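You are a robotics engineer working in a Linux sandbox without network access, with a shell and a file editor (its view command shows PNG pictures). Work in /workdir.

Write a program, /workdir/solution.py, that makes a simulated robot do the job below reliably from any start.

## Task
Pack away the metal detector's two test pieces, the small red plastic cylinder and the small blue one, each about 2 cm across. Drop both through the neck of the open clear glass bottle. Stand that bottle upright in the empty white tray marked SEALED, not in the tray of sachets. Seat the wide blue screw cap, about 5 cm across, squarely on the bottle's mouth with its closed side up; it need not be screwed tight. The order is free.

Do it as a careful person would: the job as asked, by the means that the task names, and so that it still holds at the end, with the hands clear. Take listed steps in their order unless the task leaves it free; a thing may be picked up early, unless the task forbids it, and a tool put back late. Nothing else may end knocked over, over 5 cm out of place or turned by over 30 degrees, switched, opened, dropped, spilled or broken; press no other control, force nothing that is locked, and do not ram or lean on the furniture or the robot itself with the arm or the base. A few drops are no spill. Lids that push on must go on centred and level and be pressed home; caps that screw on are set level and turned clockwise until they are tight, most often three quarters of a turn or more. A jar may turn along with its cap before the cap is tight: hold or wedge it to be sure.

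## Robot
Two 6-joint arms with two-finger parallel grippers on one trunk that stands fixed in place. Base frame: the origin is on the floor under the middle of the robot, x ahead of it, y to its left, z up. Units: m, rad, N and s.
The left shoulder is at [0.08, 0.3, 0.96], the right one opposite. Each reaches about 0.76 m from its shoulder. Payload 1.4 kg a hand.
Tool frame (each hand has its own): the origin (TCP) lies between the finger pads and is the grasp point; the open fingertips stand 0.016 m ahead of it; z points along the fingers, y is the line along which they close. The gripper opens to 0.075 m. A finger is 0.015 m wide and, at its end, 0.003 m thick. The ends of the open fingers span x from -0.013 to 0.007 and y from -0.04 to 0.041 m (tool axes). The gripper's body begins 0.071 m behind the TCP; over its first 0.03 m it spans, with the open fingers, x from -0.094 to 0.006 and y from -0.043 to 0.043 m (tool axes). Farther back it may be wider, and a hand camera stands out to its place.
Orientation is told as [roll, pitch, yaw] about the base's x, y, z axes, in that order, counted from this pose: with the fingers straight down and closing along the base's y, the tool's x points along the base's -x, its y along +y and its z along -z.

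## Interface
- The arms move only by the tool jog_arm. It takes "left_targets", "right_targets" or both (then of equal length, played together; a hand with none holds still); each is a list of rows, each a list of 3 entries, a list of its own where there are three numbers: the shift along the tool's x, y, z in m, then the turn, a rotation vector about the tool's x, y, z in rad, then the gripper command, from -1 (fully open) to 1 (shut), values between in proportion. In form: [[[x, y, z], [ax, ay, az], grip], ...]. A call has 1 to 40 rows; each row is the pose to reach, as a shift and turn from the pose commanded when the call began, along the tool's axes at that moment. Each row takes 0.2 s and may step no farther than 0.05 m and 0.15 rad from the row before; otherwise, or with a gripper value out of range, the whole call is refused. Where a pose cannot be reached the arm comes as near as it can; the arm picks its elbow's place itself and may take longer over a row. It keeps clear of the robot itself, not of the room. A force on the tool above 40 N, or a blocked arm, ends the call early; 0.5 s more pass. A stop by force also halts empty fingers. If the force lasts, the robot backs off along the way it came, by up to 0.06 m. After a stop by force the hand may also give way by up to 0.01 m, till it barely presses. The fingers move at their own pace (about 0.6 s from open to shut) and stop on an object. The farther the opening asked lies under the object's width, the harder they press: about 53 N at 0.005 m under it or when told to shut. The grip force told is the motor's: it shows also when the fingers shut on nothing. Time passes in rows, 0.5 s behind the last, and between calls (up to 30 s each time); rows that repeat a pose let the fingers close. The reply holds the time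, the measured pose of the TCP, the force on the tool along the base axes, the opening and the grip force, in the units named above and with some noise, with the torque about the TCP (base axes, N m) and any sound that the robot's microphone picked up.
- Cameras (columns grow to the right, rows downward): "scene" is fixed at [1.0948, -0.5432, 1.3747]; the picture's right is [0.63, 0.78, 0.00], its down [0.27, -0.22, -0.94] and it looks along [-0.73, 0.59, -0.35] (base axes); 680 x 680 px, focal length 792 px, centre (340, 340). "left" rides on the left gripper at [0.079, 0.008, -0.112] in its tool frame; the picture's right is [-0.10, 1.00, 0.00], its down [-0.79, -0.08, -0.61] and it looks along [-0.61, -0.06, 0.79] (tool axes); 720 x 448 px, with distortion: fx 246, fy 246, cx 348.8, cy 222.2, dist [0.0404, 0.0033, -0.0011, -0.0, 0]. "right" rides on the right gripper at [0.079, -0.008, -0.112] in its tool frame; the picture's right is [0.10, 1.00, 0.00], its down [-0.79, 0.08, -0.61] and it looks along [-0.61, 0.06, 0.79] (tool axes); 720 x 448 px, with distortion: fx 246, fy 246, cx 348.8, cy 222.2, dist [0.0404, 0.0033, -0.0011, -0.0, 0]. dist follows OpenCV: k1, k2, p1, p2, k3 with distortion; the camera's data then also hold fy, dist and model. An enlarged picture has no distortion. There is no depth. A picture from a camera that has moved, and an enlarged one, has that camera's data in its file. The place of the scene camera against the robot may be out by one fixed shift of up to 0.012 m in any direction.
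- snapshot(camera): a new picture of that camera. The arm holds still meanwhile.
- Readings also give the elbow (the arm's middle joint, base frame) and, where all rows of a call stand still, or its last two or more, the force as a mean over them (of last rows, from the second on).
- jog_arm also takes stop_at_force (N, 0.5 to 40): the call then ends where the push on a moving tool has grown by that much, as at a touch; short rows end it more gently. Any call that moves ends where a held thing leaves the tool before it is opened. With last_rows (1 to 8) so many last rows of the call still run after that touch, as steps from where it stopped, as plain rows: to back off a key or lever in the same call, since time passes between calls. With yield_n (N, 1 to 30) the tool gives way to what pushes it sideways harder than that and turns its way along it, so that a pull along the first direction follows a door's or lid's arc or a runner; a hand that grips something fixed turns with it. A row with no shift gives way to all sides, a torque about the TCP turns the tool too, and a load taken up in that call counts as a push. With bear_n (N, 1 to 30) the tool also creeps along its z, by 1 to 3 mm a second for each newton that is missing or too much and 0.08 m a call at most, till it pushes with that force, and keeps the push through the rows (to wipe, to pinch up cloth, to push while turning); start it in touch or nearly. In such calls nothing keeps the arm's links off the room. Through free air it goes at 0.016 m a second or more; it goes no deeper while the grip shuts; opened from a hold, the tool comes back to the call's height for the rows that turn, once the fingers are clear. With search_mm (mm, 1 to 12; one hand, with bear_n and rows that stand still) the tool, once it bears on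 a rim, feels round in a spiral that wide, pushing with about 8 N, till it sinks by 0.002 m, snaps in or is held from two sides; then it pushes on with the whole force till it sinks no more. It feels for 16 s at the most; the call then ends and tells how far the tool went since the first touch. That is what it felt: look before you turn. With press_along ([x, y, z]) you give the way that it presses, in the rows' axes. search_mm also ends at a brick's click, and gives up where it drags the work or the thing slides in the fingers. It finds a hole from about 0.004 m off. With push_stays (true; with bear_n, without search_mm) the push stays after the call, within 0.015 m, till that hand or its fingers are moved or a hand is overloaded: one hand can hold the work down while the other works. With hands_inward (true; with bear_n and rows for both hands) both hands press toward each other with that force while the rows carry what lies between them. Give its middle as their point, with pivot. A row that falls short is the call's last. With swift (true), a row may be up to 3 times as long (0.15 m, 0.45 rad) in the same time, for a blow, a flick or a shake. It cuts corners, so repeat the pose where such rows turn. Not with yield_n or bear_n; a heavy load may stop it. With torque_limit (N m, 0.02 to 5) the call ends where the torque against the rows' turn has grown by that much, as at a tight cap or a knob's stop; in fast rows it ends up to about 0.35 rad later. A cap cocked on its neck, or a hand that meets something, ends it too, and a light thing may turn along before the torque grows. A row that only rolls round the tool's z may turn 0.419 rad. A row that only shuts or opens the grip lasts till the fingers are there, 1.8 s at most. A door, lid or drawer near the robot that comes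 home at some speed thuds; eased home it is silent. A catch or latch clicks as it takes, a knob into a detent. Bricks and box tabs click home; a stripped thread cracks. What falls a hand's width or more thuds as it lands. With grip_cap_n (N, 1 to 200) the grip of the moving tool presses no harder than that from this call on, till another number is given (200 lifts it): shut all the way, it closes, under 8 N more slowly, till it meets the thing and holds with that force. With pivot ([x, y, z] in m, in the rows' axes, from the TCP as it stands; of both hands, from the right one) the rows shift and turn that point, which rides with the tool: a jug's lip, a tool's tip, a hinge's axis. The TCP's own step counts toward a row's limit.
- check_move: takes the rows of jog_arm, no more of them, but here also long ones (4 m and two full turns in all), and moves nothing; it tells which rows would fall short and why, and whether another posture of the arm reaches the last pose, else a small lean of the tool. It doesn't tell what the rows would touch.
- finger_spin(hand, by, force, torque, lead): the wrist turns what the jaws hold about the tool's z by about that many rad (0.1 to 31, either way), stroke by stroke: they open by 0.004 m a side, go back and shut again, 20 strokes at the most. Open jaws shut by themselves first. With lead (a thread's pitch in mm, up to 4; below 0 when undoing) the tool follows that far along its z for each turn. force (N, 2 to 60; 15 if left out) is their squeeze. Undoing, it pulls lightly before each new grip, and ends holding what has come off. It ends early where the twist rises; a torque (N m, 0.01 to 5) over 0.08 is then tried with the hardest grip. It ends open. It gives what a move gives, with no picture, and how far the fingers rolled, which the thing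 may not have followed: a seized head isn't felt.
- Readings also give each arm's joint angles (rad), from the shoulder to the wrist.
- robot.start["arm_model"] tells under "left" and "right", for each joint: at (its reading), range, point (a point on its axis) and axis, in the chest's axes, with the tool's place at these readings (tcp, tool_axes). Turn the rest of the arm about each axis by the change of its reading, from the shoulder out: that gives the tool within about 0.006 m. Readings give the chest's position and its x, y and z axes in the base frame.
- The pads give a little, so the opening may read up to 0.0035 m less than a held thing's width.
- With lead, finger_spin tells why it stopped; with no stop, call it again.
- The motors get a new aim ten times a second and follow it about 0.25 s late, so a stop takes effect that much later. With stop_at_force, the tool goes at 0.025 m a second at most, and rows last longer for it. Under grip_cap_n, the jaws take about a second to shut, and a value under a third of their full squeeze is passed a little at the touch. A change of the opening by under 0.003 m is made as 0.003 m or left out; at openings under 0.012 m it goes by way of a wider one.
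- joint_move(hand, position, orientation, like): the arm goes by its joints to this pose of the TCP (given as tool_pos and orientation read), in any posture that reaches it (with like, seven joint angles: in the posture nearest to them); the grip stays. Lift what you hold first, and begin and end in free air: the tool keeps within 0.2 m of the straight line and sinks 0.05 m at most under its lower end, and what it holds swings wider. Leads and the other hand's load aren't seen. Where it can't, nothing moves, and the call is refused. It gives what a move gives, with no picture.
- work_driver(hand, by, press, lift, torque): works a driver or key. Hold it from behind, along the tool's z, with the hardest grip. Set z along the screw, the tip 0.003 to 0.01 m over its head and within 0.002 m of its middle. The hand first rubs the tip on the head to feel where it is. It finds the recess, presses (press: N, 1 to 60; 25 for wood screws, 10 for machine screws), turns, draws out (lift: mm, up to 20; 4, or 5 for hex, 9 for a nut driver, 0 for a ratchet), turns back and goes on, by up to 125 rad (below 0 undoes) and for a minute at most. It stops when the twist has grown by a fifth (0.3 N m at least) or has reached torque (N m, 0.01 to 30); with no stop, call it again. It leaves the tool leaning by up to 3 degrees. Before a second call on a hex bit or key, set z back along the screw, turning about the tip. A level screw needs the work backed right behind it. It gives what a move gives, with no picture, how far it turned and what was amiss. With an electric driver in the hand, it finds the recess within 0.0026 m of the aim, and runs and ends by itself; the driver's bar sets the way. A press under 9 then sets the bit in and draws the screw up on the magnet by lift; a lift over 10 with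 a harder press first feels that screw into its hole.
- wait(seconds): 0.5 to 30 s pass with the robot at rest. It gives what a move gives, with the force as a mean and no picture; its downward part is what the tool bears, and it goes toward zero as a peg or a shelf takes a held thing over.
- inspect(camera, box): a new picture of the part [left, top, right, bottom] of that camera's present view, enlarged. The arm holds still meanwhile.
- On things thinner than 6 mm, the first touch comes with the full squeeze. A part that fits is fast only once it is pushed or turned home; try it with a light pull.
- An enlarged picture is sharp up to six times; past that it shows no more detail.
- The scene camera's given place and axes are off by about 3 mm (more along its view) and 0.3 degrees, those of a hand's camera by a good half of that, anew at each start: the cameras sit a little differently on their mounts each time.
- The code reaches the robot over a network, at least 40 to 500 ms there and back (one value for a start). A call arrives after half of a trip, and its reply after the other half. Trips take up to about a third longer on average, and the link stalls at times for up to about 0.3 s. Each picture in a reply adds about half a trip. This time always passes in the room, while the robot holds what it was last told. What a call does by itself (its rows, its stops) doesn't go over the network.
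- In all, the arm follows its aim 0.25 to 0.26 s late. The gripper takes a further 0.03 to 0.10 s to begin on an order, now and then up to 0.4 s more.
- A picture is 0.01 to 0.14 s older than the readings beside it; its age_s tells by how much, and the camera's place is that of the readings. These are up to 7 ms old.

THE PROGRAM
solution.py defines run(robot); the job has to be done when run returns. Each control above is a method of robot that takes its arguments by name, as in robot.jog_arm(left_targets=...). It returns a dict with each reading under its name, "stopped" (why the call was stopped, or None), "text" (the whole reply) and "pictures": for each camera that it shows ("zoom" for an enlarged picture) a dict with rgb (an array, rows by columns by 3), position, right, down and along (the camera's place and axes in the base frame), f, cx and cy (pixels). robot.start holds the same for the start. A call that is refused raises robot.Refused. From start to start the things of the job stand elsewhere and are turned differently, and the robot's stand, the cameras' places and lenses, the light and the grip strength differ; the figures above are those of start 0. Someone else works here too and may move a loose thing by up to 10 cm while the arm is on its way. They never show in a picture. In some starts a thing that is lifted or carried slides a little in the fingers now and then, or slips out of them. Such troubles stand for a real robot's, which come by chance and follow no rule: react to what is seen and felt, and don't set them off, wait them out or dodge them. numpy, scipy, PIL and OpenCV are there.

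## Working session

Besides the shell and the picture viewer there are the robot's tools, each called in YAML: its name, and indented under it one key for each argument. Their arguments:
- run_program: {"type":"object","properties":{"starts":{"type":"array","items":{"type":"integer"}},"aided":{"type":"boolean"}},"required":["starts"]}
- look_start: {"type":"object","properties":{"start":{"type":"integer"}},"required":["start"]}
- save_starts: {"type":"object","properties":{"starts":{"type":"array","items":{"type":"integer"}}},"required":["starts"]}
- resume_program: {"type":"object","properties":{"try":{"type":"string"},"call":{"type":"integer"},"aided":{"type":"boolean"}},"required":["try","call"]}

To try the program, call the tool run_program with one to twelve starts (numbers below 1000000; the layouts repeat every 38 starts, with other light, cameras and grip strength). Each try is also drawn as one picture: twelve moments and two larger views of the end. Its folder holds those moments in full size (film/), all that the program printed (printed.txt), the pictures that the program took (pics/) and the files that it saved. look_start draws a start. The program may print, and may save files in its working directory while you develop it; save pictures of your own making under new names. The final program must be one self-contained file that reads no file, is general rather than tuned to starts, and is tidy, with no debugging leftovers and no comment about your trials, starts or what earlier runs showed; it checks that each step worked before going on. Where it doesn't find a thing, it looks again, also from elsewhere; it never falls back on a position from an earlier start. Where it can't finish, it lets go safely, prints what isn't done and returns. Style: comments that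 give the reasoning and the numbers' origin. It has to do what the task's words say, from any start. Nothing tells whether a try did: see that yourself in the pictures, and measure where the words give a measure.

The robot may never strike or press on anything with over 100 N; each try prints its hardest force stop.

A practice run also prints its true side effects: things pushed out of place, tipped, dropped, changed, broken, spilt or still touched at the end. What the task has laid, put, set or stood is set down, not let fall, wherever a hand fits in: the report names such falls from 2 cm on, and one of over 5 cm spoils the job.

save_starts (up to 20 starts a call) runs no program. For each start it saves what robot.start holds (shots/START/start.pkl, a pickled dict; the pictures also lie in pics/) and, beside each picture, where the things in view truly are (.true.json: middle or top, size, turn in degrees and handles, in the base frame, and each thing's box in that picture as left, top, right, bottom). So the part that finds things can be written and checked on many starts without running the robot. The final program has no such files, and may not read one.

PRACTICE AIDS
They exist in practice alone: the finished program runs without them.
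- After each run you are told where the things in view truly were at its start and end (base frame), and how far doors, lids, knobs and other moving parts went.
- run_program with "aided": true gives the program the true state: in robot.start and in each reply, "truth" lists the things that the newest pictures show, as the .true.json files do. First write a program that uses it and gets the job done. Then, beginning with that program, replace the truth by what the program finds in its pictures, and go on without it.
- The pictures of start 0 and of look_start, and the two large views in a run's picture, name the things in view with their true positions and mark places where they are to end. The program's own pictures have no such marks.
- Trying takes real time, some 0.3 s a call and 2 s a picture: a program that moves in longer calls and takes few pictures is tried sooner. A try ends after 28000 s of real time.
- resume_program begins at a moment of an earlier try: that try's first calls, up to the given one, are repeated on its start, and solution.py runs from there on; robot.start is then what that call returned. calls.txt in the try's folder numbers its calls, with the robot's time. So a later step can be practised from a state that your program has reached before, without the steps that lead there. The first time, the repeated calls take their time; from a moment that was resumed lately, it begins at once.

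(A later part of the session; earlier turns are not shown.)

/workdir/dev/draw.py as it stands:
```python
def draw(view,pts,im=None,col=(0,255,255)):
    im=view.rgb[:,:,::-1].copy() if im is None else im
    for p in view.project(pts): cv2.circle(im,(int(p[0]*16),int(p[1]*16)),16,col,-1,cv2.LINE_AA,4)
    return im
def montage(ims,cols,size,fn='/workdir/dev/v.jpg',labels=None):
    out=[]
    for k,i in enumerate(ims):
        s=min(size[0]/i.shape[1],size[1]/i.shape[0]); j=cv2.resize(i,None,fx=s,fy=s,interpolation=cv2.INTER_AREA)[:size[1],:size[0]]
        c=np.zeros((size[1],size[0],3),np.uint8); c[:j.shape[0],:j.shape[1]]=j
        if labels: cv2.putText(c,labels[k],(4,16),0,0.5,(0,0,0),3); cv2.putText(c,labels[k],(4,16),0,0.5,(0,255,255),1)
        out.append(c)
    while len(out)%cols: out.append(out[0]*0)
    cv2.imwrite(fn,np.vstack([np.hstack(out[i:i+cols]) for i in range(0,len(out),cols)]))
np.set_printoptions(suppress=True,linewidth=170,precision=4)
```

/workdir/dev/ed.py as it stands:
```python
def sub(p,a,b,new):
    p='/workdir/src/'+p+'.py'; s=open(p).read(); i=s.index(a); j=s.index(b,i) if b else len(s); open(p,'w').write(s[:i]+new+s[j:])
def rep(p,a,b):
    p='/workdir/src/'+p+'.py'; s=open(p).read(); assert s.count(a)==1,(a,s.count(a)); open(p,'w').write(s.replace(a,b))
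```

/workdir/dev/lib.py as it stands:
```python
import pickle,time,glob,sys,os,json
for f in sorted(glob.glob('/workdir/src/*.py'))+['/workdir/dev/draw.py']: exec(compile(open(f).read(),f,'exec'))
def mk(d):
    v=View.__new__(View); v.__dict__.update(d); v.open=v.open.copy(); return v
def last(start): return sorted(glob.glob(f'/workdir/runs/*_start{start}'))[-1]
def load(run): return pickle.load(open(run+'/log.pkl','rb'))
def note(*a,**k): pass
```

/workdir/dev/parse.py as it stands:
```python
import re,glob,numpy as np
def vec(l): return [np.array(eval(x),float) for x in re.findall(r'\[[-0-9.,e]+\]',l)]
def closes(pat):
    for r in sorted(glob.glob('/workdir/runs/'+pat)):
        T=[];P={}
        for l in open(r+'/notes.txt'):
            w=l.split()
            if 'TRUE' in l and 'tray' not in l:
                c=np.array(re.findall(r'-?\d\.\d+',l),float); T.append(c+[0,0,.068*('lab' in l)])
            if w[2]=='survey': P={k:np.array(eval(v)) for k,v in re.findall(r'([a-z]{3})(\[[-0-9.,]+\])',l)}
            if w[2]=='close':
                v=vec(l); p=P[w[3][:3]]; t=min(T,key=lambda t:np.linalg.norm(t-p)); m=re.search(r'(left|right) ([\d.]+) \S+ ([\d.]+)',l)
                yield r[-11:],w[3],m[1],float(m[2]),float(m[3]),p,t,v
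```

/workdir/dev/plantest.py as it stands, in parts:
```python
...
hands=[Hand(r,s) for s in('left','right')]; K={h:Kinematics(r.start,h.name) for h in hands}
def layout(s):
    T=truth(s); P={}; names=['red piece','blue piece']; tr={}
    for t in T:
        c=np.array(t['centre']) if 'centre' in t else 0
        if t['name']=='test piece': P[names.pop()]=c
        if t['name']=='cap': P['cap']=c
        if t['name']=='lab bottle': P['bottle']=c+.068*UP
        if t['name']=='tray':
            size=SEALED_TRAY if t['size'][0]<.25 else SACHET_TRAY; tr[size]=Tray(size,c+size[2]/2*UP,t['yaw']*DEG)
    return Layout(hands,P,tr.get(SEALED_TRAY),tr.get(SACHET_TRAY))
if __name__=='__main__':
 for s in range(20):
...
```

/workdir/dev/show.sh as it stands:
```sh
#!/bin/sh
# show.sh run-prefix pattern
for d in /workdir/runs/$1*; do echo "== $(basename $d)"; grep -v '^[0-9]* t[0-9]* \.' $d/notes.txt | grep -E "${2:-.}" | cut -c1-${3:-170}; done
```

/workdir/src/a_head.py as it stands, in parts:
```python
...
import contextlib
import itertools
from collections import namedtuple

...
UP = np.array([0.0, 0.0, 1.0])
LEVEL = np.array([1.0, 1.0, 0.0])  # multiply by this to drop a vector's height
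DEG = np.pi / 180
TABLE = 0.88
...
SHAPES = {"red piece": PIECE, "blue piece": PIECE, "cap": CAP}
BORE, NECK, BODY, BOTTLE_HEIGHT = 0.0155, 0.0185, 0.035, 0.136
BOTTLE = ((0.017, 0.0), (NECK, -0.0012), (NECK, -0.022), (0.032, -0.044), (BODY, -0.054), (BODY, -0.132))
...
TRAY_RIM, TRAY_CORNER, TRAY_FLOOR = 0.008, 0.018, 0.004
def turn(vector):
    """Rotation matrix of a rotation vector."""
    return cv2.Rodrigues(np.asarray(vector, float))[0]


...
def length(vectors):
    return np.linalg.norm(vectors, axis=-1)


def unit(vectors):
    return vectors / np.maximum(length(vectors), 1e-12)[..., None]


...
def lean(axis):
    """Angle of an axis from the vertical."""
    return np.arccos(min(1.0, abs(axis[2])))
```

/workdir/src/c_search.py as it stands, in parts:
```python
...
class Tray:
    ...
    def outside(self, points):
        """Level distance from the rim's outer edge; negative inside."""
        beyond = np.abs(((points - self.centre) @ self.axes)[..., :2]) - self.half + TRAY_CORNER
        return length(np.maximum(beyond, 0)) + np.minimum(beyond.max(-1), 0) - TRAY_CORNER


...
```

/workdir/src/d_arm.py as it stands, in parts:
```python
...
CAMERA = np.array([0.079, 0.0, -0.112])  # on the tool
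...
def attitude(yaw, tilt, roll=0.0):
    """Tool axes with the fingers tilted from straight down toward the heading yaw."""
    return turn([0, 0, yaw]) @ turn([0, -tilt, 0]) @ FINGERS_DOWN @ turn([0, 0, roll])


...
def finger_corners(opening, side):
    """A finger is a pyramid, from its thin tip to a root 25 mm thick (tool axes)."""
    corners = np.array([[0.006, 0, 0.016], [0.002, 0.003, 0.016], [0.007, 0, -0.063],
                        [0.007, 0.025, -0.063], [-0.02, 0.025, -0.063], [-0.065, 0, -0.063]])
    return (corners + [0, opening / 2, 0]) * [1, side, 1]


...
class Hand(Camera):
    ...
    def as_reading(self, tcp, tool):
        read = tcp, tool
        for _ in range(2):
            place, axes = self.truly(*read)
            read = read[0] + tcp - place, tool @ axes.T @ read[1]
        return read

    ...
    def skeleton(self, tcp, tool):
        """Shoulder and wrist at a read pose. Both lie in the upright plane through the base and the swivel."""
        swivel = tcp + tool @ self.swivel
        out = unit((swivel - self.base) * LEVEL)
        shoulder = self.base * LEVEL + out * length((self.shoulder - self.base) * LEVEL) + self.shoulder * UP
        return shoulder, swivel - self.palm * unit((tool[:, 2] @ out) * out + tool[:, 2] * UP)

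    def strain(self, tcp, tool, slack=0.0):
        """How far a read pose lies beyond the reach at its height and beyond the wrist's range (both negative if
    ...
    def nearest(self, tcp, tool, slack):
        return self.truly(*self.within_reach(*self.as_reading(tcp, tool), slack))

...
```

run_program:
  starts: [12,13,14,15,17,18,40,43,57,95]
  aided: true

```text
start 12: the program ran to its end; ended at 513 s after 317 calls; force stops 0; side effects: none; picture: runs/024_start12/film.png
truly, at the start (base frame, m): test piece middle [0.673, 0.036, 0.891], turned -19.0 degrees; lab bottle middle [0.711, 0.148, 0.948], turned 176.0 degrees; test piece middle [0.585, 0.057, 0.891], turned -145.0 degrees; tray middle [0.68, -0.177, 0.9], turned -122.0 degrees; cap middle [0.63, 0.132, 0.893], turned 90.0 degrees; powder sachet middle [0.629, 0.396, 0.888], turned 89.0 degrees; powder sachet middle [0.627, 0.467, 0.896], turned 87.0 degrees; powder sachet middle [0.627, 0.467, 0.888], turned 88.0 degrees; desiccant canister middle [0.679, -0.381, 0.894], turned 80.0 degrees; desiccant canister middle [0.678, -0.422, 0.894], turned -72.0 degrees; desiccant dish middle [0.7, -0.4, 0.891], turned 90.0 degrees; powder sachet middle [0.627, 0.534, 0.896], turned 90.0 degrees; powder sachet middle [0.627, 0.534, 0.888], turned 93.0 degrees; powder sachet middle [0.714, 0.396, 0.896], turned 92.0 degrees; desiccant canister middle [0.721, -0.381, 0.894], turned 66.0 degrees; tray middle [0.67, 0.5, 0.895], turned -90.0 degrees
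truly, at the end (base frame, m): lab bottle middle [0.635, -0.201, 0.952], turned 140.0 degrees; tray middle [0.68, -0.177, 0.9], turned -122.0 degrees; cap middle [0.635, -0.201, 1.017], turned 59.0 degrees
truly, parts that move: metal detector reject flap turns from 0 (shut) to 50 (open) degrees: -0 at the start, -0 to -0 on the way, -0 at the end
Trying again: the bottle is not where it was.
Done.

start 13: the program ran to its end; ended at 304 s after 244 calls; force stops 0; side effects: none; picture: runs/024_start13/film.png
truly, at the start (base frame, m): test piece middle [0.658, 0.072, 0.891], turned -85.0 degrees; lab bottle middle [0.72, 0.099, 0.948], turned 180.0 degrees; test piece middle [0.591, 0.134, 0.891], turned 117.0 degrees; tray middle [0.653, -0.178, 0.9], turned 73.0 degrees; cap middle [0.63, 0.206, 0.893], turned 90.0 degrees; powder sachet middle [0.627, 0.417, 0.896], turned 87.0 degrees; powder sachet middle [0.627, 0.484, 0.888], turned 93.0 degrees; powder sachet middle [0.627, 0.484, 0.896], turned 90.0 degrees; tray middle [0.67, 0.45, 0.895], turned -90.0 degrees; desiccant canister middle [0.679, -0.431, 0.894], turned 80.0 degrees; desiccant canister middle [0.678, -0.472, 0.894], turned -72.0 degrees; powder sachet middle [0.715, 0.415, 0.896], turned 90.0 degrees; desiccant dish middle [0.7, -0.45, 0.891], turned 90.0 degrees; powder sachet middle [0.626, 0.553, 0.888], turned 91.0 degrees; desiccant canister middle [0.721, -0.431, 0.894], turned 66.0 degrees; powder sachet middle [0.714, 0.484, 0.888], turned 89.0 degrees
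truly, at the end (base frame, m): lab bottle middle [0.641, -0.159, 0.952], turned -165.0 degrees; tray middle [0.652, -0.178, 0.9], turned 74.0 degrees; cap middle [0.641, -0.159, 1.017], turned 58.0 degrees
truly, parts that move: metal detector reject flap turns from 0 (shut) to 50 (open) degrees: -0 at the start, -0 to -0 on the way, -0 at the end; tag printer print key slides from 0 (shut) to 3 (open) mm: -0 at the start, -0 to -0 on the way, -0 at the end; metal detector main switch turns from 0 (shut) to 90 (open) degrees: 0 at the start, 0 to 0 on the way, 0 at the end
Done.

start 14: the program ran to its end; ended at 289 s after 203 calls; force stops 0; side effects: none; picture: runs/024_start14/film.png
truly, at the start (base frame, m): test piece middle [0.56, -0.132, 0.891], turned 29.0 degrees; lab bottle middle [0.719, -0.002, 0.948], turned 127.0 degrees; test piece middle [0.638, -0.145, 0.891], turned 12.0 degrees; tray middle [0.59, -0.338, 0.9], turned -3.0 degrees; cap middle [0.58, 0.039, 0.893], turned 90.0 degrees; powder sachet middle [0.577, 0.434, 0.896], turned 90.0 degrees; tray middle [0.62, 0.4, 0.895], turned -90.0 degrees; powder sachet middle [0.576, 0.503, 0.888], turned 91.0 degrees; desiccant canister middle [0.629, -0.481, 0.894], turned 80.0 degrees; powder sachet middle [0.664, 0.434, 0.888], turned 89.0 degrees; powder sachet middle [0.664, 0.434, 0.896], turned 89.0 degrees; desiccant canister middle [0.628, -0.522, 0.894], turned -72.0 degrees; desiccant dish middle [0.65, -0.5, 0.891], turned 90.0 degrees; desiccant canister middle [0.671, -0.481, 0.894], turned 66.0 degrees; powder sachet middle [0.661, 0.504, 0.888], turned 88.0 degrees; powder sachet middle [0.661, 0.504, 0.896], turned 88.0 degrees
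truly, at the end (base frame, m): lab bottle middle [0.561, -0.337, 0.952], turned 100.0 degrees; tray middle [0.59, -0.338, 0.9], turned -3.0 degrees; cap middle [0.561, -0.337, 1.017], turned 54.0 degrees
truly, parts that move: metal detector reject flap turns from 0 (shut) to 50 (open) degrees: -0 at the start, -0 to -0 on the way, -0 at the end; metal detector main switch turns from 0 (shut) to 90 (open) degrees: 0 at the start, 0 to 0 on the way, 0 at the end; metal detector reset button slides from 0 (shut) to 3 (open) mm: -0 at the start, -0 to -0 on the way, -0 at the end
Done.

start 15: the program ran to its end; ended at 275 s after 209 calls; force stops 0; side effects: none; picture: runs/024_start15/film.png
truly, at the start (base frame, m): test piece middle [0.638, -0.097, 0.891], turned 14.0 degrees; lab bottle middle [0.717, -0.071, 0.948], turned -74.0 degrees; test piece middle [0.603, 0.04, 0.891], turned -1.0 degrees; tray middle [0.639, -0.288, 0.9], turned -44.0 degrees; cap middle [0.589, 0.1, 0.893], turned 90.0 degrees; powder sachet middle [0.627, 0.434, 0.896], turned 90.0 degrees; tray middle [0.67, 0.4, 0.895], turned -90.0 degrees; powder sachet middle [0.626, 0.503, 0.888], turned 91.0 degrees; desiccant canister middle [0.679, -0.481, 0.894], turned 80.0 degrees; powder sachet middle [0.714, 0.434, 0.896], turned 89.0 degrees; desiccant canister middle [0.678, -0.522, 0.894], turned -72.0 degrees; desiccant dish middle [0.7, -0.5, 0.891], turned 90.0 degrees; desiccant canister middle [0.721, -0.481, 0.894], turned 66.0 degrees; powder sachet middle [0.711, 0.504, 0.888], turned 88.0 degrees; powder sachet middle [0.711, 0.504, 0.896], turned 88.0 degrees; desiccant canister middle [0.721, -0.521, 0.894], turned -154.0 degrees
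truly, at the end (base frame, m): lab bottle middle [0.615, -0.273, 0.952], turned -91.0 degrees; tray middle [0.639, -0.288, 0.9], turned -44.0 degrees; cap middle [0.615, -0.273, 1.017], turned 54.0 degrees
truly, parts that move: metal detector reject flap turns from 0 (shut) to 50 (open) degrees: -0 at the start, -0 to -0 on the way, -0 at the end; metal detector main switch turns from 0 (shut) to 90 (open) degrees: 0 at the start, 0 to 0 on the way, 0 at the end; metal detector reset button slides from 0 (shut) to 3 (open) mm: -0 at the start, -0 to -0 on the way, -0 at the end
Done.

start 17: the program ran to its end; ended at 346 s after 275 calls; force stops 0; side effects: none; picture: runs/024_start17/film.png
truly, at the start (base frame, m): test piece middle [0.491, 0.02, 0.891], turned -6.0 degrees; lab bottle middle [0.646, 0.137, 0.948], turned -109.0 degrees; test piece middle [0.466, 0.116, 0.891], turned 36.0 degrees; tray middle [0.561, -0.144, 0.9], turned 87.0 degrees; cap middle [0.48, 0.22, 0.893], turned 90.0 degrees; powder sachet middle [0.479, 0.446, 0.888], turned 89.0 degrees; desiccant canister middle [0.529, -0.331, 0.894], turned 80.0 degrees; desiccant canister middle [0.528, -0.372, 0.894], turned -72.0 degrees; desiccant dish middle [0.55, -0.35, 0.891], turned 90.0 degrees; desiccant canister middle [0.571, -0.331, 0.894], turned 66.0 degrees; powder sachet middle [0.477, 0.517, 0.888], turned 88.0 degrees; powder sachet middle [0.477, 0.517, 0.896], turned 87.0 degrees; powder sachet middle [0.564, 0.446, 0.888], turned 92.0 degrees; powder sachet middle [0.564, 0.446, 0.896], turned 92.0 degrees; pill bottle middle [0.53, -0.53, 0.929], turned 46.0 degrees; tray middle [0.52, 0.55, 0.895], turned -90.0 degrees
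truly, at the end (base frame, m): lab bottle middle [0.566, -0.117, 0.952], turned -133.0 degrees; tray middle [0.561, -0.144, 0.9], turned 87.0 degrees; cap middle [0.566, -0.117, 1.017], turned 59.0 degrees
truly, parts that move: metal detector reject flap turns from 0 (shut) to 50 (open) degrees: -0 at the start, -0 to -0 on the way, -0 at the end; metal detector main switch turns from 0 (shut) to 90 (open) degrees: 0 at the start, 0 to 0 on the way, 0 at the end; metal detector reset button slides from 0 (shut) to 3 (open) mm: -0 at the start, -0 to -0 on the way, -0 at the end; capsule counter count dial turns from 0 (shut) to 180 (open) degrees: 0 at the start, 0 to 0 on the way, 0 at the end
Done.

start 18: the program ran to its end; ended at 211 s after 173 calls; force stops 0; side effects: lab bottle/cap lies loose on lab bottle, it isn't pressed or screwed on; picture: runs/024_start18/film.png
truly, at the start (base frame, m): test piece middle [0.498, -0.153, 0.891], turned 62.0 degrees; lab bottle middle [0.646, 0.005, 0.948], turned -113.0 degrees; test piece middle [0.522, -0.07, 0.891], turned -2.0 degrees; tray middle [0.56, -0.305, 0.9], turned 90.0 degrees; cap middle [0.53, 0.025, 0.893], turned 90.0 degrees; powder sachet middle [0.529, 0.296, 0.888], turned 89.0 degrees; powder sachet middle [0.527, 0.367, 0.888], turned 88.0 degrees; powder sachet middle [0.527, 0.367, 0.896], turned 87.0 degrees; powder sachet middle [0.527, 0.434, 0.896], turned 90.0 degrees; tray middle [0.57, 0.4, 0.895], turned -90.0 degrees; powder sachet middle [0.614, 0.296, 0.888], turned 92.0 degrees; powder sachet middle [0.614, 0.296, 0.896], turned 92.0 degrees; powder sachet middle [0.615, 0.365, 0.896], turned 90.0 degrees; powder sachet middle [0.526, 0.503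, 0.888], turned 91.0 degrees; powder sachet middle [0.614, 0.434, 0.888], turned 89.0 degrees; powder sachet middle [0.614, 0.434, 0.896], turned 89.0 degrees
truly, at the end (base frame, m): lab bottle middle [0.557, -0.302, 0.952], turned -141.0 degrees; tray middle [0.56, -0.305, 0.9], turned 90.0 degrees; cap middle [0.53, 0.025, 0.893], turned 90.0 degrees
truly, parts that move: metal detector reject flap turns from 0 (shut) to 50 (open) degrees: -0 at the start, -0 to -0 on the way, -0 at the end; metal detector main switch turns from 0 (shut) to 90 (open) degrees: 0 at the start, 0 to 0 on the way, 0 at the end; metal detector reset button slides from 0 (shut) to 3 (open) mm: -0 at the start, -0 to -0 on the way, -0 at the end
Trying again: the red piece is not where it was.
Giving up: neither hand can get at the red piece and take it to its place.
Not done: the red piece is not in the bottle; the cap is not seated.

start 40: the program ran to its end; ended at 364 s after 235 calls; force stops 0; side effects: none; picture: runs/024_start40/film.png
truly, at the start (base frame, m): test piece middle [0.454, 0.016, 0.891], turned 94.0 degrees; lab bottle middle [0.635, 0.14, 0.948], turned 97.0 degrees; test piece middle [0.443, 0.11, 0.891], turned -45.0 degrees; tray middle [0.494, -0.157, 0.9], turned 2.0 degrees; cap middle [0.48, 0.169, 0.893], turned 90.0 degrees; powder sachet middle [0.479, 0.446, 0.888], turned 89.0 degrees; desiccant dish middle [0.55, -0.35, 0.891], turned 90.0 degrees; powder sachet middle [0.477, 0.517, 0.888], turned 88.0 degrees; powder sachet middle [0.477, 0.517, 0.896], turned 87.0 degrees; powder sachet middle [0.564, 0.446, 0.888], turned 92.0 degrees; powder sachet middle [0.564, 0.446, 0.896], turned 92.0 degrees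; pill bottle middle [0.53, -0.53, 0.929], turned 46.0 degrees; tray middle [0.52, 0.55, 0.895], turned -90.0 degrees; powder sachet middle [0.477, 0.584, 0.888], turned 93.0 degrees; powder sachet middle [0.477, 0.584, 0.896], turned 90.0 degrees; powder sachet middle [0.565, 0.515, 0.888], turned 89.0 degrees
truly, at the end (base frame, m): lab bottle middle [0.499, -0.145, 0.952], turned 67.0 degrees; tray middle [0.494, -0.157, 0.9], turned 2.0 degrees; cap middle [0.499, -0.145, 1.017], turned 62.0 degrees
truly, parts that move: metal detector reject flap turns from 0 (shut) to 50 (open) degrees: -0 at the start, -0 to -0 on the way, -0 at the end; metal detector main switch turns from 0 (shut) to 90 (open) degrees: 0 at the start, 0 to 0 on the way, 0 at the end; metal detector reset button slides from 0 (shut) to 3 (open) mm: -0 at the start, -0 to -0 on the way, -0 at the end
Done.

start 43: the program ran to its end; ended at 338 s after 234 calls; force stops 0; side effects: none; picture: runs/024_start43/film.png
truly, at the start (base frame, m): test piece middle [0.579, 0.059, 0.891], turned 132.0 degrees; lab bottle middle [0.62, 0.239, 0.948], turned 67.0 degrees; test piece middle [0.49, 0.202, 0.891], turned 118.0 degrees; tray middle [0.57, -0.189, 0.9], turned -13.0 degrees; cap middle [0.53, 0.26, 0.893], turned 90.0 degrees; powder sachet middle [0.527, 0.417, 0.888], turned 88.0 degrees; powder sachet middle [0.527, 0.417, 0.896], turned 87.0 degrees; powder sachet middle [0.527, 0.484, 0.888], turned 93.0 degrees; powder sachet middle [0.527, 0.484, 0.896], turned 90.0 degrees; tray middle [0.57, 0.45, 0.895], turned -90.0 degrees; powder sachet middle [0.615, 0.415, 0.896], turned 90.0 degrees; powder sachet middle [0.526, 0.553, 0.888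], turned 91.0 degrees; powder sachet middle [0.614, 0.484, 0.888], turned 89.0 degrees; powder sachet middle [0.614, 0.484, 0.896], turned 89.0 degrees; desiccant canister middle [0.579, -0.431, 0.894], turned 80.0 degrees; desiccant canister middle [0.578, -0.472, 0.894], turned -72.0 degrees
truly, at the end (base frame, m): lab bottle middle [0.548, -0.182, 0.952], turned 30.0 degrees; tray middle [0.57, -0.189, 0.9], turned -13.0 degrees; cap middle [0.548, -0.182, 1.017], turned -16.0 degrees
truly, parts that move: metal detector main switch turns from 0 (shut) to 90 (open) degrees: 0 at the start, 0 to 0 on the way, 0 at the end; metal detector reset button slides from 0 (shut) to 3 (open) mm: -0 at the start, -0 to -0 on the way, -0 at the end
Done.

start 57: the program ran to its end; ended at 190 s after 143 calls; force stops 0; side effects: lab bottle/cap lies loose on lab bottle, it isn't pressed or screwed on; picture: runs/024_start57/film.png
truly, at the start (base frame, m): test piece middle [0.738, 0.077, 0.891], turned -84.0 degrees; lab bottle middle [0.749, 0.187, 0.948], turned 153.0 degrees; test piece middle [0.587, 0.214, 0.891], turned -48.0 degrees; tray middle [0.674, -0.087, 0.9], turned -114.0 degrees; cap middle [0.63, 0.267, 0.893], turned 90.0 degrees; powder sachet middle [0.629, 0.396, 0.888], turned 89.0 degrees; powder sachet middle [0.627, 0.467, 0.888], turned 88.0 degrees; powder sachet middle [0.627, 0.467, 0.896], turned 87.0 degrees; desiccant canister middle [0.678, -0.422, 0.894], turned -72.0 degrees; desiccant dish middle [0.7, -0.4, 0.891], turned 90.0 degrees; powder sachet middle [0.627, 0.534, 0.888], turned 93.0 degrees; powder sachet middle [0.627, 0.534, 0.896], turned 90.0 degrees; powder sachet middle [0.714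, 0.396, 0.896], turned 92.0 degrees; tray middle [0.67, 0.5, 0.895], turned -90.0 degrees; desiccant canister middle [0.721, -0.421, 0.894], turned -154.0 degrees; powder sachet middle [0.715, 0.465, 0.888], turned 89.0 degrees
truly, at the end (base frame, m): test piece middle [0.738, 0.077, 0.891], turned -84.0 degrees; lab bottle middle [0.634, -0.111, 0.952], turned 127.0 degrees; tray middle [0.673, -0.087, 0.9], turned -114.0 degrees; cap middle [0.63, 0.267, 0.893], turned 90.0 degrees
truly, parts that move: metal detector reject flap turns from 0 (shut) to 50 (open) degrees: -0 at the start, -0 to -0 on the way, -0 at the end
Giving up: neither hand can get at the blue piece and take it to its place.
Not done: the blue piece is not in the bottle; the cap is not seated.

start 95: the program ran to its end; ended at 517 s after 317 calls; force stops 0; side effects: none; picture: runs/024_start95/film.png
truly, at the start (base frame, m): test piece middle [0.738, 0.077, 0.891], turned -84.0 degrees; lab bottle middle [0.749, 0.187, 0.948], turned 153.0 degrees; test piece middle [0.587, 0.214, 0.891], turned -48.0 degrees; tray middle [0.674, -0.087, 0.9], turned -114.0 degrees; cap middle [0.63, 0.267, 0.893], turned 90.0 degrees; powder sachet middle [0.629, 0.396, 0.888], turned 89.0 degrees; powder sachet middle [0.627, 0.467, 0.888], turned 88.0 degrees; powder sachet middle [0.627, 0.467, 0.896], turned 87.0 degrees; desiccant canister middle [0.678, -0.422, 0.894], turned -72.0 degrees; desiccant dish middle [0.7, -0.4, 0.891], turned 90.0 degrees; powder sachet middle [0.627, 0.534, 0.888], turned 93.0 degrees; powder sachet middle [0.627, 0.534, 0.896], turned 90.0 degrees; powder sachet middle [0.714, 0.396, 0.896], turned 92.0 degrees; tray middle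 [0.67, 0.5, 0.895], turned -90.0 degrees; desiccant canister middle [0.721, -0.421, 0.894], turned -154.0 degrees; powder sachet middle [0.715, 0.465, 0.888], turned 89.0 degrees
truly, at the end (base frame, m): lab bottle middle [0.638, -0.1, 0.952], turned 131.0 degrees; tray middle [0.674, -0.087, 0.9], turned -114.0 degrees; cap middle [0.638, -0.1, 1.017], turned 68.0 degrees
truly, parts that move: metal detector reject flap turns from 0 (shut) to 50 (open) degrees: -0 at the start, -0 to -0 on the way, -0 at the end; metal detector main switch turns from 0 (shut) to 90 (open) degrees: 0 at the start, 0 to 0 on the way, 0 at the end
Done.
```

```bash
cd /workdir && dev/show.sh 024_start18 'survey|close|plan|TRUE test' 200 | tail -7; dev/show.sh 024_start57 'survey|close|plan' 200 | tail -7;  for d in runs/024*; do grep -B1 -A12 witness $d/notes.txt | grep -E 'both|witness|lower' | awk '/both/{b=$5} /witness/{w=$4" "b" w"$12} /lower/{printf "%s left %s | ", w, $NF}'; echo; done
```

```text
125 t159   TRUE test piece (0.558 -0.300 1.054) 2
136 t174   TRUE test piece (0.562 -0.315 0.900) 90
153 t174 survey 0 () red[0.425,0.444,0.891] cap[0.53,0.025,0.893] bot[0.556,-0.305,1.02] ([0.0,-0.002,0.001] [-0.002,0.001,0.003] [0.002,0.001,-0.013])
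153 t174 plan red piece False 1.625 [0.425,-0.0,0.891]
157 t193 close red piece left 42.000 [31.0,-12.9,36.6] 0.159 twist [2.8,1.4,1.6] [3.2,1.5,0.4]
173 t202 survey 0 () red[0.557,-0.271,0.895] cap[0.53,0.025,0.893] bot[0.556,-0.305,1.02] ([0.001,-0.002,0.001] [-0.002,0.001,0.003] [0.002,0.0,-0.013])
173 t202 plan red piece True inf None
64 t74 plan red piece False 2.084 [0.59,0.075,0.891]
68 t94 close red piece left 42.000 [2.1,2.8,1.6] 0.935 twist [2.6,-1.6,-2.3] [2.4,-1.3,-2.3]
105 t130 survey 0 () red[0.596,0.076,0.891] blu[0.742,0.076,0.891] cap[0.637,0.266,0.893] bot[0.639,-0.11,1.02] ([-0.007,-0.002,-0.004] [0.002,0.003,-0.002] [0.005,-0.001,-0.004])
105 t130 plan red piece True 0.583 [0.639,-0.11,1.039]
109 t147 close red piece right 54.000 [-4.0,-0.5,0.9] 0.908 twist [0.2,0.7,-4.5] [0.1,1.6,-4.4]
143 t181 survey 0 () blu[0.741,0.075,0.891] cap[0.636,0.267,0.893] bot[0.639,-0.11,1.02] ([-0.008,-0.001,-0.005] [0.003,0.002,0.0] [0.006,-0.001,-0.003])
143 t181 plan blue piece True inf None
right [0.2,0.5,5.7] w-0.535 left 15.796 | right [0.4,0.3,5.5] w-0.737 left 16.861 | right [-0.7,-0.2,4.8] w-0.784 left 1.176 | 
right [0.7,0.0,10.4] w0.419 left 14.564 | right [0.7,0.4,9.5] w0.590 left -0.692 | 
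right [0.6,-0.3,12.5] w0.761 left 1.264 | 
right [-0.2,0.6,11.2] w0.989 left -0.892 | 
right [0.6,0.5,9.8] w1.175 left 0.673 | 

right [0.6,-0.6,12.3] w-1.509 left 15.055 | right [1.0,-0.6,11.4] w-1.540 left 15.107 | right [-1.6,-0.2,13.6] w-1.543 left -0.442 | 
right [0.0,-0.5,15.2] w0.670 left 13.833 | right [1.1,0.0,14.8] w0.783 left 1.010 | 

right [0.5,-0.2,7.8] w0.571 left 0.777 | 
```

```bash
cd /workdir && python3 - <<'E'
exec(open('/workdir/dev/lib.py').read())
I=[cv2.imread(sorted(glob.glob('runs/024_start18/pics/*_%s.png'%n))[-1]) for n in ('right','scene')]
montage(I,2,(640,420))
E
```

```text
(no output)
```

View /workdir/dev/v.jpg

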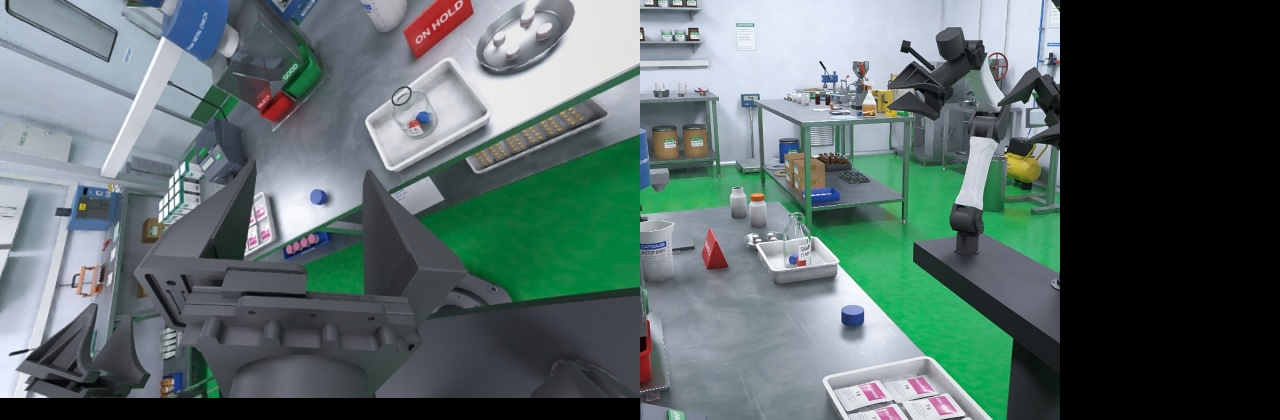

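```bash
cd /workdir && cat > dev/drift.py <<'E'
exec(open('/workdir/dev/parse.py').read()); import sys
np.set_printoptions(precision=1,suppress=True,linewidth=200)
for r in sorted(sum((glob.glob('/workdir/runs/'+p) for p in sys.argv[1:]),[])):
    on=False
    for l in open(r+'/notes.txt'):
        w=l.split()
        if w[2]=='.':
            v=vec(l); a=np.arctan2(v[0][1]-(.3 if w[3]=='l' else -.3),v[0][0]-.06); R=np.array([[np.cos(a),np.sin(a)],[-np.sin(a),np.cos(a)]]); lag=R@v[1][:2]
            if on: S.append(lag-l0)
        if w[2]=='both': m=vec(l)[0]
        if w[2]=='witness': on=True; S=[]; l0=lag; ww=float(w[11])
        if w[2]=='lower' and on:
            on=False; S=np.array(S)[:4]; print(r[-7:],m,'w%.1f'%ww,'x',S[:,0],'y',S[:,1],'FAIL' if float(w[-1])>8 else '')
E
python3 dev/drift.py '023*' '024*'; cat runs/02[34]*/notes.txt | grep inside | awk '{printf "%s%s %.1f, ", substr($4,1,1), substr($6,1,1), $7}'
```

```text
start11 [ 0.5  0.5 10.6] w1.4 x [-0.5 -0.3  0.2 -0.1] y [ 0.1  0.2 -0.4 -0.2] 
start19 [ 0.6 -0.2  9.9] w0.3 x [-0.2  0.1 -0.6  0.2] y [-0.2 -0.1 -0.   0. ] 
_start3 [ 0.4  0.4 11.4] w1.4 x [-0.8 -0.3 -0.2 -0.1] y [ 0.  -0.4 -0.4 -0.3] 
_start7 [-0.5 -0.1 11.2] w0.0 x [ 0.1  0.2 -0.1  0.1] y [-0.   0.7  0.2  0.4] 
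_start8 [-0.1 -0.1 12.8] w-0.1 x [ 0.3 -0.6 -0.6 -0.7] y [ 0.4  0.1  0.  -0.1] 
_start9 [ 0.4 -0.3 13. ] w0.5 x [0.9 0.4 1.2 2.4] y [-0.7  0.4 -0.8 -0.9] FAIL
_start9 [ 0.5 -0.4  7.2] w-0.2 x [ 0.5 -0.1  0.2 -0.1] y [-0.3  0.   0.1  0. ] 
start12 [0.2 0.5 5.7] w-0.5 x [0.2 1.7 1.2] y [-0.4 -0.3 -0. ] FAIL
start12 [0.4 0.3 5.5] w-0.7 x [-0.2  1.4  3.4] y [0.1 0.4 0. ] FAIL
start12 [-0.7 -0.2  4.8] w-0.8 x [ 0.2  0.3 -0.1  0.5] y [-0.1 -0.2 -0.1  0. ] 
start13 [ 0.7  0.  10.4] w0.4 x [0.7 0.  1.1 1.7] y [-0.3 -0.2 -0.2 -0.2] FAIL
start13 [0.7 0.4 9.5] w0.6 x [0.4 0.2 0.5 0.4] y [-0.3 -0.   0.3  0.3] 
start14 [ 0.6 -0.3 12.5] w0.8 x [-0.6 -1.2 -1.  -0.6] y [-0.2 -0.1  1.2  0.4] 
start15 [-0.2  0.6 11.2] w1.0 x [ 0.2 -0.1 -0.4  0.6] y [ 0.1 -0.7 -0.9 -1.1] 
start17 [0.6 0.5 9.8] w1.2 x [0.1 0.6 0.7 0. ] y [ 0.2 -0.1 -0.5  0. ] 
start40 [ 0.6 -0.6 12.3] w-1.5 x [0.6 0.7 1.5 5.1] y [-0.1 -0.2 -0.1 -0. ] FAIL
start40 [ 1.  -0.6 11.4] w-1.5 x [ 0.5 -0.1  1.4  5.6] y [-0.1  0.1  0.4  0.6] FAIL
start40 [-1.6 -0.2 13.6] w-1.5 x [0.3 1.1 1.2 1.2] y [-0.2 -0.2 -0.4  0.3] 
start43 [ 0.  -0.5 15.2] w0.7 x [-0.1 -1.6 -1.5 -0.9] y [1.2 0.9 0.3 0.5] FAIL
start43 [ 1.1  0.  14.8] w0.8 x [-0.3 -0.6 -0.6 -0.2] y [ 0.2 -0.2 -0.2 -0.4] 
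start95 [ 0.5 -0.2  7.8] w0.6 x [0.4 0.4 0.6 0.6] y [0.2 0.4 0.5 0.9] 
rl 1.3, bl 1.1, rl 1.3, bl 1.3, rl 1.3, bl 0.6, rl 1.1, bl 1.1, rl 1.3, bl 0.7, bl 0.7, rl 1.0, rl 0.7, bl 0.9, rl 0.0, rr 1.4, bl 0.1, br 1.3, rl 1.3, bl 0.9, bl 0.9, rl 1.3, rl 0.2, rr 1.1, bl 0.1, br 1.1, bl 0.0, br 1.2, rl 1.2, bl 1.2, bl 1.1, rl 1.0, rl 1.2, rl 1.2, bl 0.6, 
```

```bash
cd /workdir && cp -r src dev/src_v1 && cat > src/e_plan.py <<'E'


# ---------------------------------------------------------------- choosing hand and grip

# The hand's slants (tilt and roll, in degrees), each with its cost. The more it tilts, the farther it reaches, but
# the lower its camera hangs: at the table, the tilt ends at 59 degrees. Rolling swings the camera aside and gains
# another 25 mm, though the fingers then take a thing askew, which is only good for setting it down nearer.
LOW_SLANTS = {(20, 0): 0.3, (28, 0): 0.15, (35, 0): 0.05, (42, 0): 0, (47, 0): 0.03, (51, 0): 0.17, (54, 0): 0.4,
              (57, 0): 0.75, (59, 0): 1.1, (59, 25): 1.5, (61, 35): 2, (64, 45): 3}
HIGH_SLANTS = {(48, 0): 0.03, (54, 0): 0, (60, 0): 0, (66, 0): 0.04, (72, 0): 0.14, (78, 0): 0.37, (84, 0): 0.75,
               (90, 0): 1.3}

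# How each thing is taken. rise: the TCP over the thing's place (a cylinder's middle, the bottle's mouth), which
# keeps the fingertips 3 mm off the table or off the bottle's shoulder. gap: the opening on the way in, some 10 mm
# a side more than the width. force: N, well under the full 53. droop: how far the soft arm sinks under its weight.
Grip = namedtuple("Grip", "rise width gap force droop slants")
PIECE_GRIP = Grip(0.008, 0.024, 0.044, 25, 0.0, LOW_SLANTS)
GRIPS = {"red piece": PIECE_GRIP, "blue piece": PIECE_GRIP, "cap": Grip(0.007, 0.048, 0.064, 30, 0.0, LOW_SLANTS),
         "bottle": Grip(-0.009, 2 * NECK, 0.066, 40, 0.036, HIGH_SLANTS)}
TRAVEL = TABLE + 0.2  # a TCP at this height takes the hand over the bottle, and the bottle over the trays
TIP_REACH = 0.013  # the tilted fingertips can still pinch a thing this far beyond the TCP

Transfer = namedtuple("Transfer", "cost hand slant pick_tool goal goal_tool")
NO_WAY = Transfer(np.inf, *[None] * 5)


def cheapest(transfers):
    return min([NO_WAY, *transfers], key=lambda transfer: transfer.cost)


@functools.lru_cache
def hand_balls(gap):
    """The hand as balls (x, y, z, radius in tool axes): fingers' edges, body, and the camera on its stick."""
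    balls = []
    for side in (-1, 1):
        corners = finger_corners(gap, side)
        balls += [np.linspace(np.r_[corners[tip], 0], np.r_[corners[root], 0], 9)
                  for tip, root in ((0, 2), (1, 3), (1, 4))]
    balls.append(list(itertools.product((-0.015, -0.045, -0.075), (-0.025, 0, 0.025),
                                        np.arange(-0.085, -0.22, -0.03), [0.024])))
    balls.append(np.linspace([0.01, 0, -0.15, 0.012], np.r_[CAMERA, 0.02], 5))
    return np.vstack(balls)


def grip_point(name, place, tool):
    """The TCP for holding a thing at this place. A far tilted hand grips higher up: its camera's housing reaches
    13 mm under the lens, and is to keep 4 mm off the table."""
    return np.r_[place[:2], max(place[2] + GRIPS[name].rise, TABLE + 0.017 - (tool @ CAMERA)[2])]


def way_down(hand, tcp, tool, laden=False):
    """Four poses: at travel height, where the thing is looked at, just over it, and at it.

    A load goes straight down. An empty hand comes a little from behind, and tilts to 65 degrees at most until
    it has looked: beyond that its camera no longer sees down to the thing.
    """
    back = -unit(tool[:, 2] * LEVEL) * (not laden)
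    looking = turn(max(lean(tool[:, 2]) - 65 * DEG, 0) * np.cross(back, UP)) @ tool
    return [hand.nearest(tcp + 0.03 * back + max(TRAVEL - tcp[2], 0.07) * UP, looking, 0.008),
            hand.nearest(tcp + 0.03 * back + 0.07 * UP, looking, 0.008),
            hand.nearest(tcp + 0.012 * back + 0.03 * UP, tool, 0.003), (tcp, tool)]


class Layout:
    """Where things stand (places) and which way a toppled piece lies (lying), and what follows for the hands."""

    def __init__(self, hands, places, lying, sealed_tray, sachet_tray=None):
        self.hands, self.places, self.lying = hands, places, lying
        self.trays = [tray for tray in (sealed_tray, sachet_tray) if tray]

    def bottle_in_tray(self):
        return self.trays[0].outside(self.places["bottle"]) < -BODY / 2

    def clearance(self, points, but):
        """Distance from each point to the nearest tray wall or thing."""
        height = points[:, 2]
        gaps = [(np.abs(tray.outside(points) + TRAY_RIM / 2) - TRAY_RIM / 2, height - tray.centre[2])
                for tray in self.trays]
        for name, place in self.places.items():
            if name != but:
                radii, levels = np.transpose(BOTTLE[::-1] if name == "bottle" else SHAPES[name])
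                gaps.append((length((points - place) * LEVEL) - np.interp(height - place[2], levels, radii),
                             height - place[2] - levels[-1]))
        gaps = np.moveaxis(gaps, 1, -1)
        return (length(np.maximum(gaps, 0)) + np.minimum(gaps.max(-1), 0)).min(0)

    def pose_cost(self, hand, name, place, tool, laden):
        """The risk of a grip: it grows as the room round the hand, or the spare reach, falls below 20 mm."""
        tcp = grip_point(name, place, tool)
        excess, overbent, _ = hand.strain(*hand.as_reading(tcp + laden * GRIPS[name].droop / 2 * UP, tool))
        excess += 0.015 * laden  # a load has to get all the way, with a little reach left to correct by
        if excess > TIP_REACH or overbent > 0:
            return np.inf
        balls, poses = hand_balls(GRIPS[name].gap), way_down(hand, tcp, tool)
        swept = []
        for at, axes in poses + [((a[0] + b[0]) / 2, b[1]) for a, b in zip(poses, poses[1:])]:
            forearm = np.linspace(*hand.skeleton(at, axes), 12)[6:]  # the elbow only ever lifts it off this line
            swept += [np.c_[at + balls[:, :3] @ axes.T, balls[:, 3]], np.c_[forearm, np.full(6, 0.035)]]
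        swept = np.vstack(swept)
        room = (self.clearance(swept[:, :3], name) - swept[:, 3]).min()
        if room < -0.006:  # the balls are up to that much too large
            return np.inf
        return 3 * max(1 - room / 0.02, 0) ** 3 + max(1 + excess / 0.02, 0) ** 3

    def best_tool(self, hand, name, place, slant, laden):
        """The least cost of holding a thing at this place with this slant, and the tool's axes that have it."""
        bearing, swerves = hand.bearing(place), sorted(np.arange(-60, 61, 10) * DEG, key=abs)
        if name in self.lying and not laden:  # it has to be taken across its round side, give or take 15 degrees
            along = np.arctan(np.tan(np.arctan2(*self.lying[name][1::-1]) - bearing))
            swerves = [along - np.clip(along / 4, -15 * DEG, 15 * DEG)]
        best = np.inf, None
        for swerve in swerves:
            if 0.5 * swerve ** 2 < best[0]:
                # The camera sits 8 mm toward the robot's flank; the roll goes the way that lifts it.
                tool = attitude(bearing + swerve, slant[0] * DEG, -np.sign(hand.base[1]) * slant[1] * DEG)
                cost = self.pose_cost(hand, name, place, tool, laden) + 0.5 * swerve ** 2
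                best = (cost, tool) if cost < best[0] else best
        return best

    def picks(self, name, source):
        """The ways to take a thing up, cheapest first."""
        picks = []
        for hand, (slant, slant_cost) in itertools.product(self.hands, GRIPS[name].slants.items()):
            cost, tool = self.best_tool(hand, name, source, slant, False)
            if cost < np.inf:
                picks.append(Transfer(cost + slant_cost, hand, slant, tool, None, None))
        return sorted(picks, key=lambda pick: pick.cost)

    def deliver(self, name, picks, goals):
        """The best way from one of these grips to one of the goals (place, cost). The slant stays the same
        throughout, so that the thing stays upright."""
        best = NO_WAY
        for pick, (goal, goal_cost) in itertools.product(picks, sorted(goals, key=lambda goal: goal[1])):
            if pick.cost + goal_cost < best.cost:
                cost, tool = self.best_tool(pick.hand, name, goal, pick.slant, True)
                best = cheapest([best, pick._replace(cost=pick.cost + goal_cost + cost, goal=goal, goal_tool=tool)])
        return best

    def tray_spots(self):
        """Places for the mouth in the tray: near its middle, but away from other things and where a hand can
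        easily get over the bottle."""
        tray, spots = self.trays[0], []
        play = tray.half - TRAY_RIM - BODY - 0.018  # leaves 18 mm to the wall for the errors of camera and arm
        for share in itertools.product((-1, -0.5, 0, 0.5, 1), (-1, 0, 1)):
            offset = tray.axes[:, :2] @ (share * play)
            mouth = (tray.centre + offset) * LEVEL + (TABLE + TRAY_FLOOR + BOTTLE_HEIGHT) * UP
            excess = min(hand.strain(mouth + 0.03 * UP, attitude(hand.bearing(mouth), 45 * DEG))[0]
                         for hand in self.hands)
            room = min([length((place - mouth) * LEVEL) - BODY - SHAPES[name][1][0]
                        for name, place in self.places.items() if name != "bottle"] + [0.05])
            if room > 0.01:
                spots.append((mouth, 0.3 * np.square(share).sum() + 25 * max(excess + 0.02, 0) + 50 * (0.05 - room)))
        return spots

    def free_spots(self, name, depth=0.16):
        """The roomiest places for setting a thing down: between the arms, and no nearer than the job's own things,
        where there is sure to be table."""
        front = min([place[0] for place in self.places.values()] + [tray.centre[0] - 0.06 for tray in self.trays])
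        floor = np.array(list(itertools.product(front + np.arange(0.01, depth, 0.02), np.arange(-0.15, 0.25, 0.025),
                                                [TABLE])))
        radius, height = (BODY, BOTTLE_HEIGHT) if name == "bottle" else np.max(SHAPES[name], 0)
        room = np.min([self.clearance(floor, name)] + [tray.outside(floor) for tray in self.trays], 0) - radius
        costs = 2 * np.maximum(1 - room / 0.06, 0) ** 2 + 5 * np.hypot(floor[:, 0], np.abs(floor[:, 1]) + 0.3)
        order = [index for index in np.argsort(costs) if room[index] > 0.015][:12]
        return [(floor[index] + height * UP, costs[index] - costs.min()) for index in order]

    def plan(self, name):
        """The next transfer for a thing, and whether it goes all the way or to a place from which it can."""
        picks = self.picks(name, self.places[name])
        if name in self.lying:
            # A piece drops onto its foot once its axis is raised beyond 43 degrees (its diagonal). So it is taken
            # steeply and set down with nearly level fingers, at the front, where the camera hangs beside the table.
            picks = [pick._replace(slant=(88, 0)) if pick.slant[0] <= 35 else pick._replace(cost=pick.cost + 5)
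                     for pick in picks]
            return self.deliver(name, picks, self.free_spots(name, 0.02)), False
        if name == "bottle":
            goals = self.tray_spots()
        else:
            goals = [(self.places["bottle"] + (SHAPES[name][-1][1] + 0.008) * UP, 0)]

        def home(picks):
            return self.deliver(name, [pick for pick in picks if not pick.slant[1]], goals)

        best = direct = home(picks)
        handover = 1.5  # a second grip is about as risky as one with 4 mm of room
        for spot, cost in self.free_spots(name):
            if handover + cost < best.cost:
                first = self.deliver(name, picks, [(spot, handover + cost)])
                if first.cost < best.cost:
                    best = cheapest([best, first._replace(cost=first.cost + home(self.picks(name, spot)).cost)])
        return best, best is direct

    def make_room(self, name):
        """A thing that keeps the hands from this one, and a transfer that takes it away."""
        for other in sorted(self.places.keys() - {name}, key=lambda other: other == "bottle"):
            rest = {thing: place for thing, place in self.places.items() if thing != other}
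            if Layout(self.hands, rest, self.lying, *self.trays).picks(name, rest[name]):
                spots = self.tray_spots() if other == "bottle" else self.free_spots(other)
                spots = [spot for spot in spots if length(spot[0] - self.places[other]) > 0.035]
                transfer = self.deliver(other, self.picks(other, self.places[other]), spots)
                if transfer is not NO_WAY:
                    return other, transfer
        return name, NO_WAY
E
python3 - <<'E'
exec(open('/workdir/dev/ed.py').read())
rep('a_head','import itertools\n','import functools\nimport itertools\n')
s=open('/workdir/dev/plantest.py').read()
s=s[:s.index("if __name__")].replace('Layout(hands,P,','Layout(hands,P,{},')+'''
def sim(L):
    o=[]
    for k in range(12):
        names=['bottle'] if not L.bottle_in_tray() else [n for n in L.places if 'piece' in n] or [n for n in L.places if n=='cap']
        if not names: return o
        (t,final),n=min(((L.plan(n),n) for n in names),key=lambda x:x[0][0].cost)
        if t is NO_WAY and not L.picks(n,L.places[n]): (n,t),final=L.make_room(n),False; o.append('ROOM')
        src=L.places[n]
        if t.hand is None: return o+[n+' FAIL %s r%.3f'%(src[:2].round(2),np.hypot(src[0]-.06,abs(src[1])-.3))]
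        o.append('%s%s %s t%d%s c%.1f'%(n[:3],'' if final else '*',t.hand.name[0],t.slant[0],'r%d'%t.slant[1] if t.slant[1] else '',t.cost))
        if t.slant[0]==88: L.lying.pop(n)
        elif n in L.lying: L.lying[n]=unit(t.goal_tool[:,2]*LEVEL)
        if final and n!='bottle': del L.places[n]
        else: L.places[n]=t.goal
    return o+['LOOP FAIL']
if __name__=='__main__':
 for s in range(20):
    t0=time.time(); print(s,' | '.join(sim(layout(s))),'%.1fs'%(time.time()-t0))
'''
open('/workdir/dev/plantest.py','w').write(s)
E
python3 dev/plantest.py
```

```text
0 bot l t60 c0.0 | blu r t47 c0.1 | red r t47 c0.5 | cap r t51 c0.4 1.0s
1 bot l t66 c0.0 | red r t47 c0.1 | blu r t42 c0.2 | cap l t54 c0.7 0.7s
2 bot l t60 c0.0 | blu r t47 c0.1 | red r t47 c0.1 | cap r t47 c0.0 0.6s
3 bot l t66 c0.1 | red r t47 c0.1 | blu r t51 c0.7 | cap r t51 c0.2 0.9s
4 bot l t84 c1.1 | blu r t47 c0.1 | red r t54 c0.6 | cap* l t42 c1.5 | cap r t42 c0.0 1.3s
5 bot l t72 c0.2 | blu r t47 c0.1 | red r t51 c0.3 | cap* l t28 c2.5 | cap r t42 c0.0 1.4s
6 bot l t72 c0.2 | blu r t47 c0.1 | red r t47 c0.1 | cap r t47 c0.0 1.1s
7 bot l t60 c0.0 | red r t47 c0.1 | blu r t42 c0.4 | cap r t47 c0.0 0.9s
8 bot r t54 c0.0 | red r t47 c0.2 | blu r t51 c2.1 | cap r t47 c0.0 1.2s
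9 bot l t72 c0.3 | blu l t54 c0.7 | red l t54 c0.8 | cap l t54 c0.8 0.8s
10 bot l t78 c0.5 | blu r t47 c0.1 | red r t51 c0.3 | cap r t57 c0.8 0.6s
11 bot l t72 c0.5 | red r t47 c0.1 | blu r t57 c1.1 | cap* l t42 c1.5 | cap r t47 c0.0 0.9s
12 bot* l t66 c2.6 | bot r t54 c1.1 | red r t51 c0.3 | blu r t59 c1.3 | cap* l t47 c1.7 | cap r t51 c0.2 6.1s
13 bot* l t66 c2.2 | bot r t54 c0.6 | red r t57 c0.8 | blu r t59 c1.7 | cap* l t42 c1.7 | cap r t51 c0.2 4.5s
14 bot r t78 c0.4 | blu r t47 c0.1 | red r t47 c0.1 | cap r t42 c0.0 0.7s
15 bot r t72 c0.2 | blu r t47 c0.2 | red r t47 c0.4 | cap r t51 c0.2 1.4s
16 bot r t78 c0.6 | blu r t47 c0.1 | red r t54 c0.6 | cap r t54 c0.6 0.6s
17 bot l t66 c0.1 | red r t47 c0.1 | blu r t47 c0.2 | cap r t51 c0.2 0.9s
18 bot r t60 c0.0 | red r t47 c0.1 | blu r t47 c0.3 | cap r t42 c0.0 0.9s
19 bot l t78 c2.0 | red* l t42 c2.0 | red r t54 c0.5 | blu* l t61r35 c4.5 | blu r t57 c0.8 | cap* l t42 c2.4 | cap r t57 c0.8 10.2s
```

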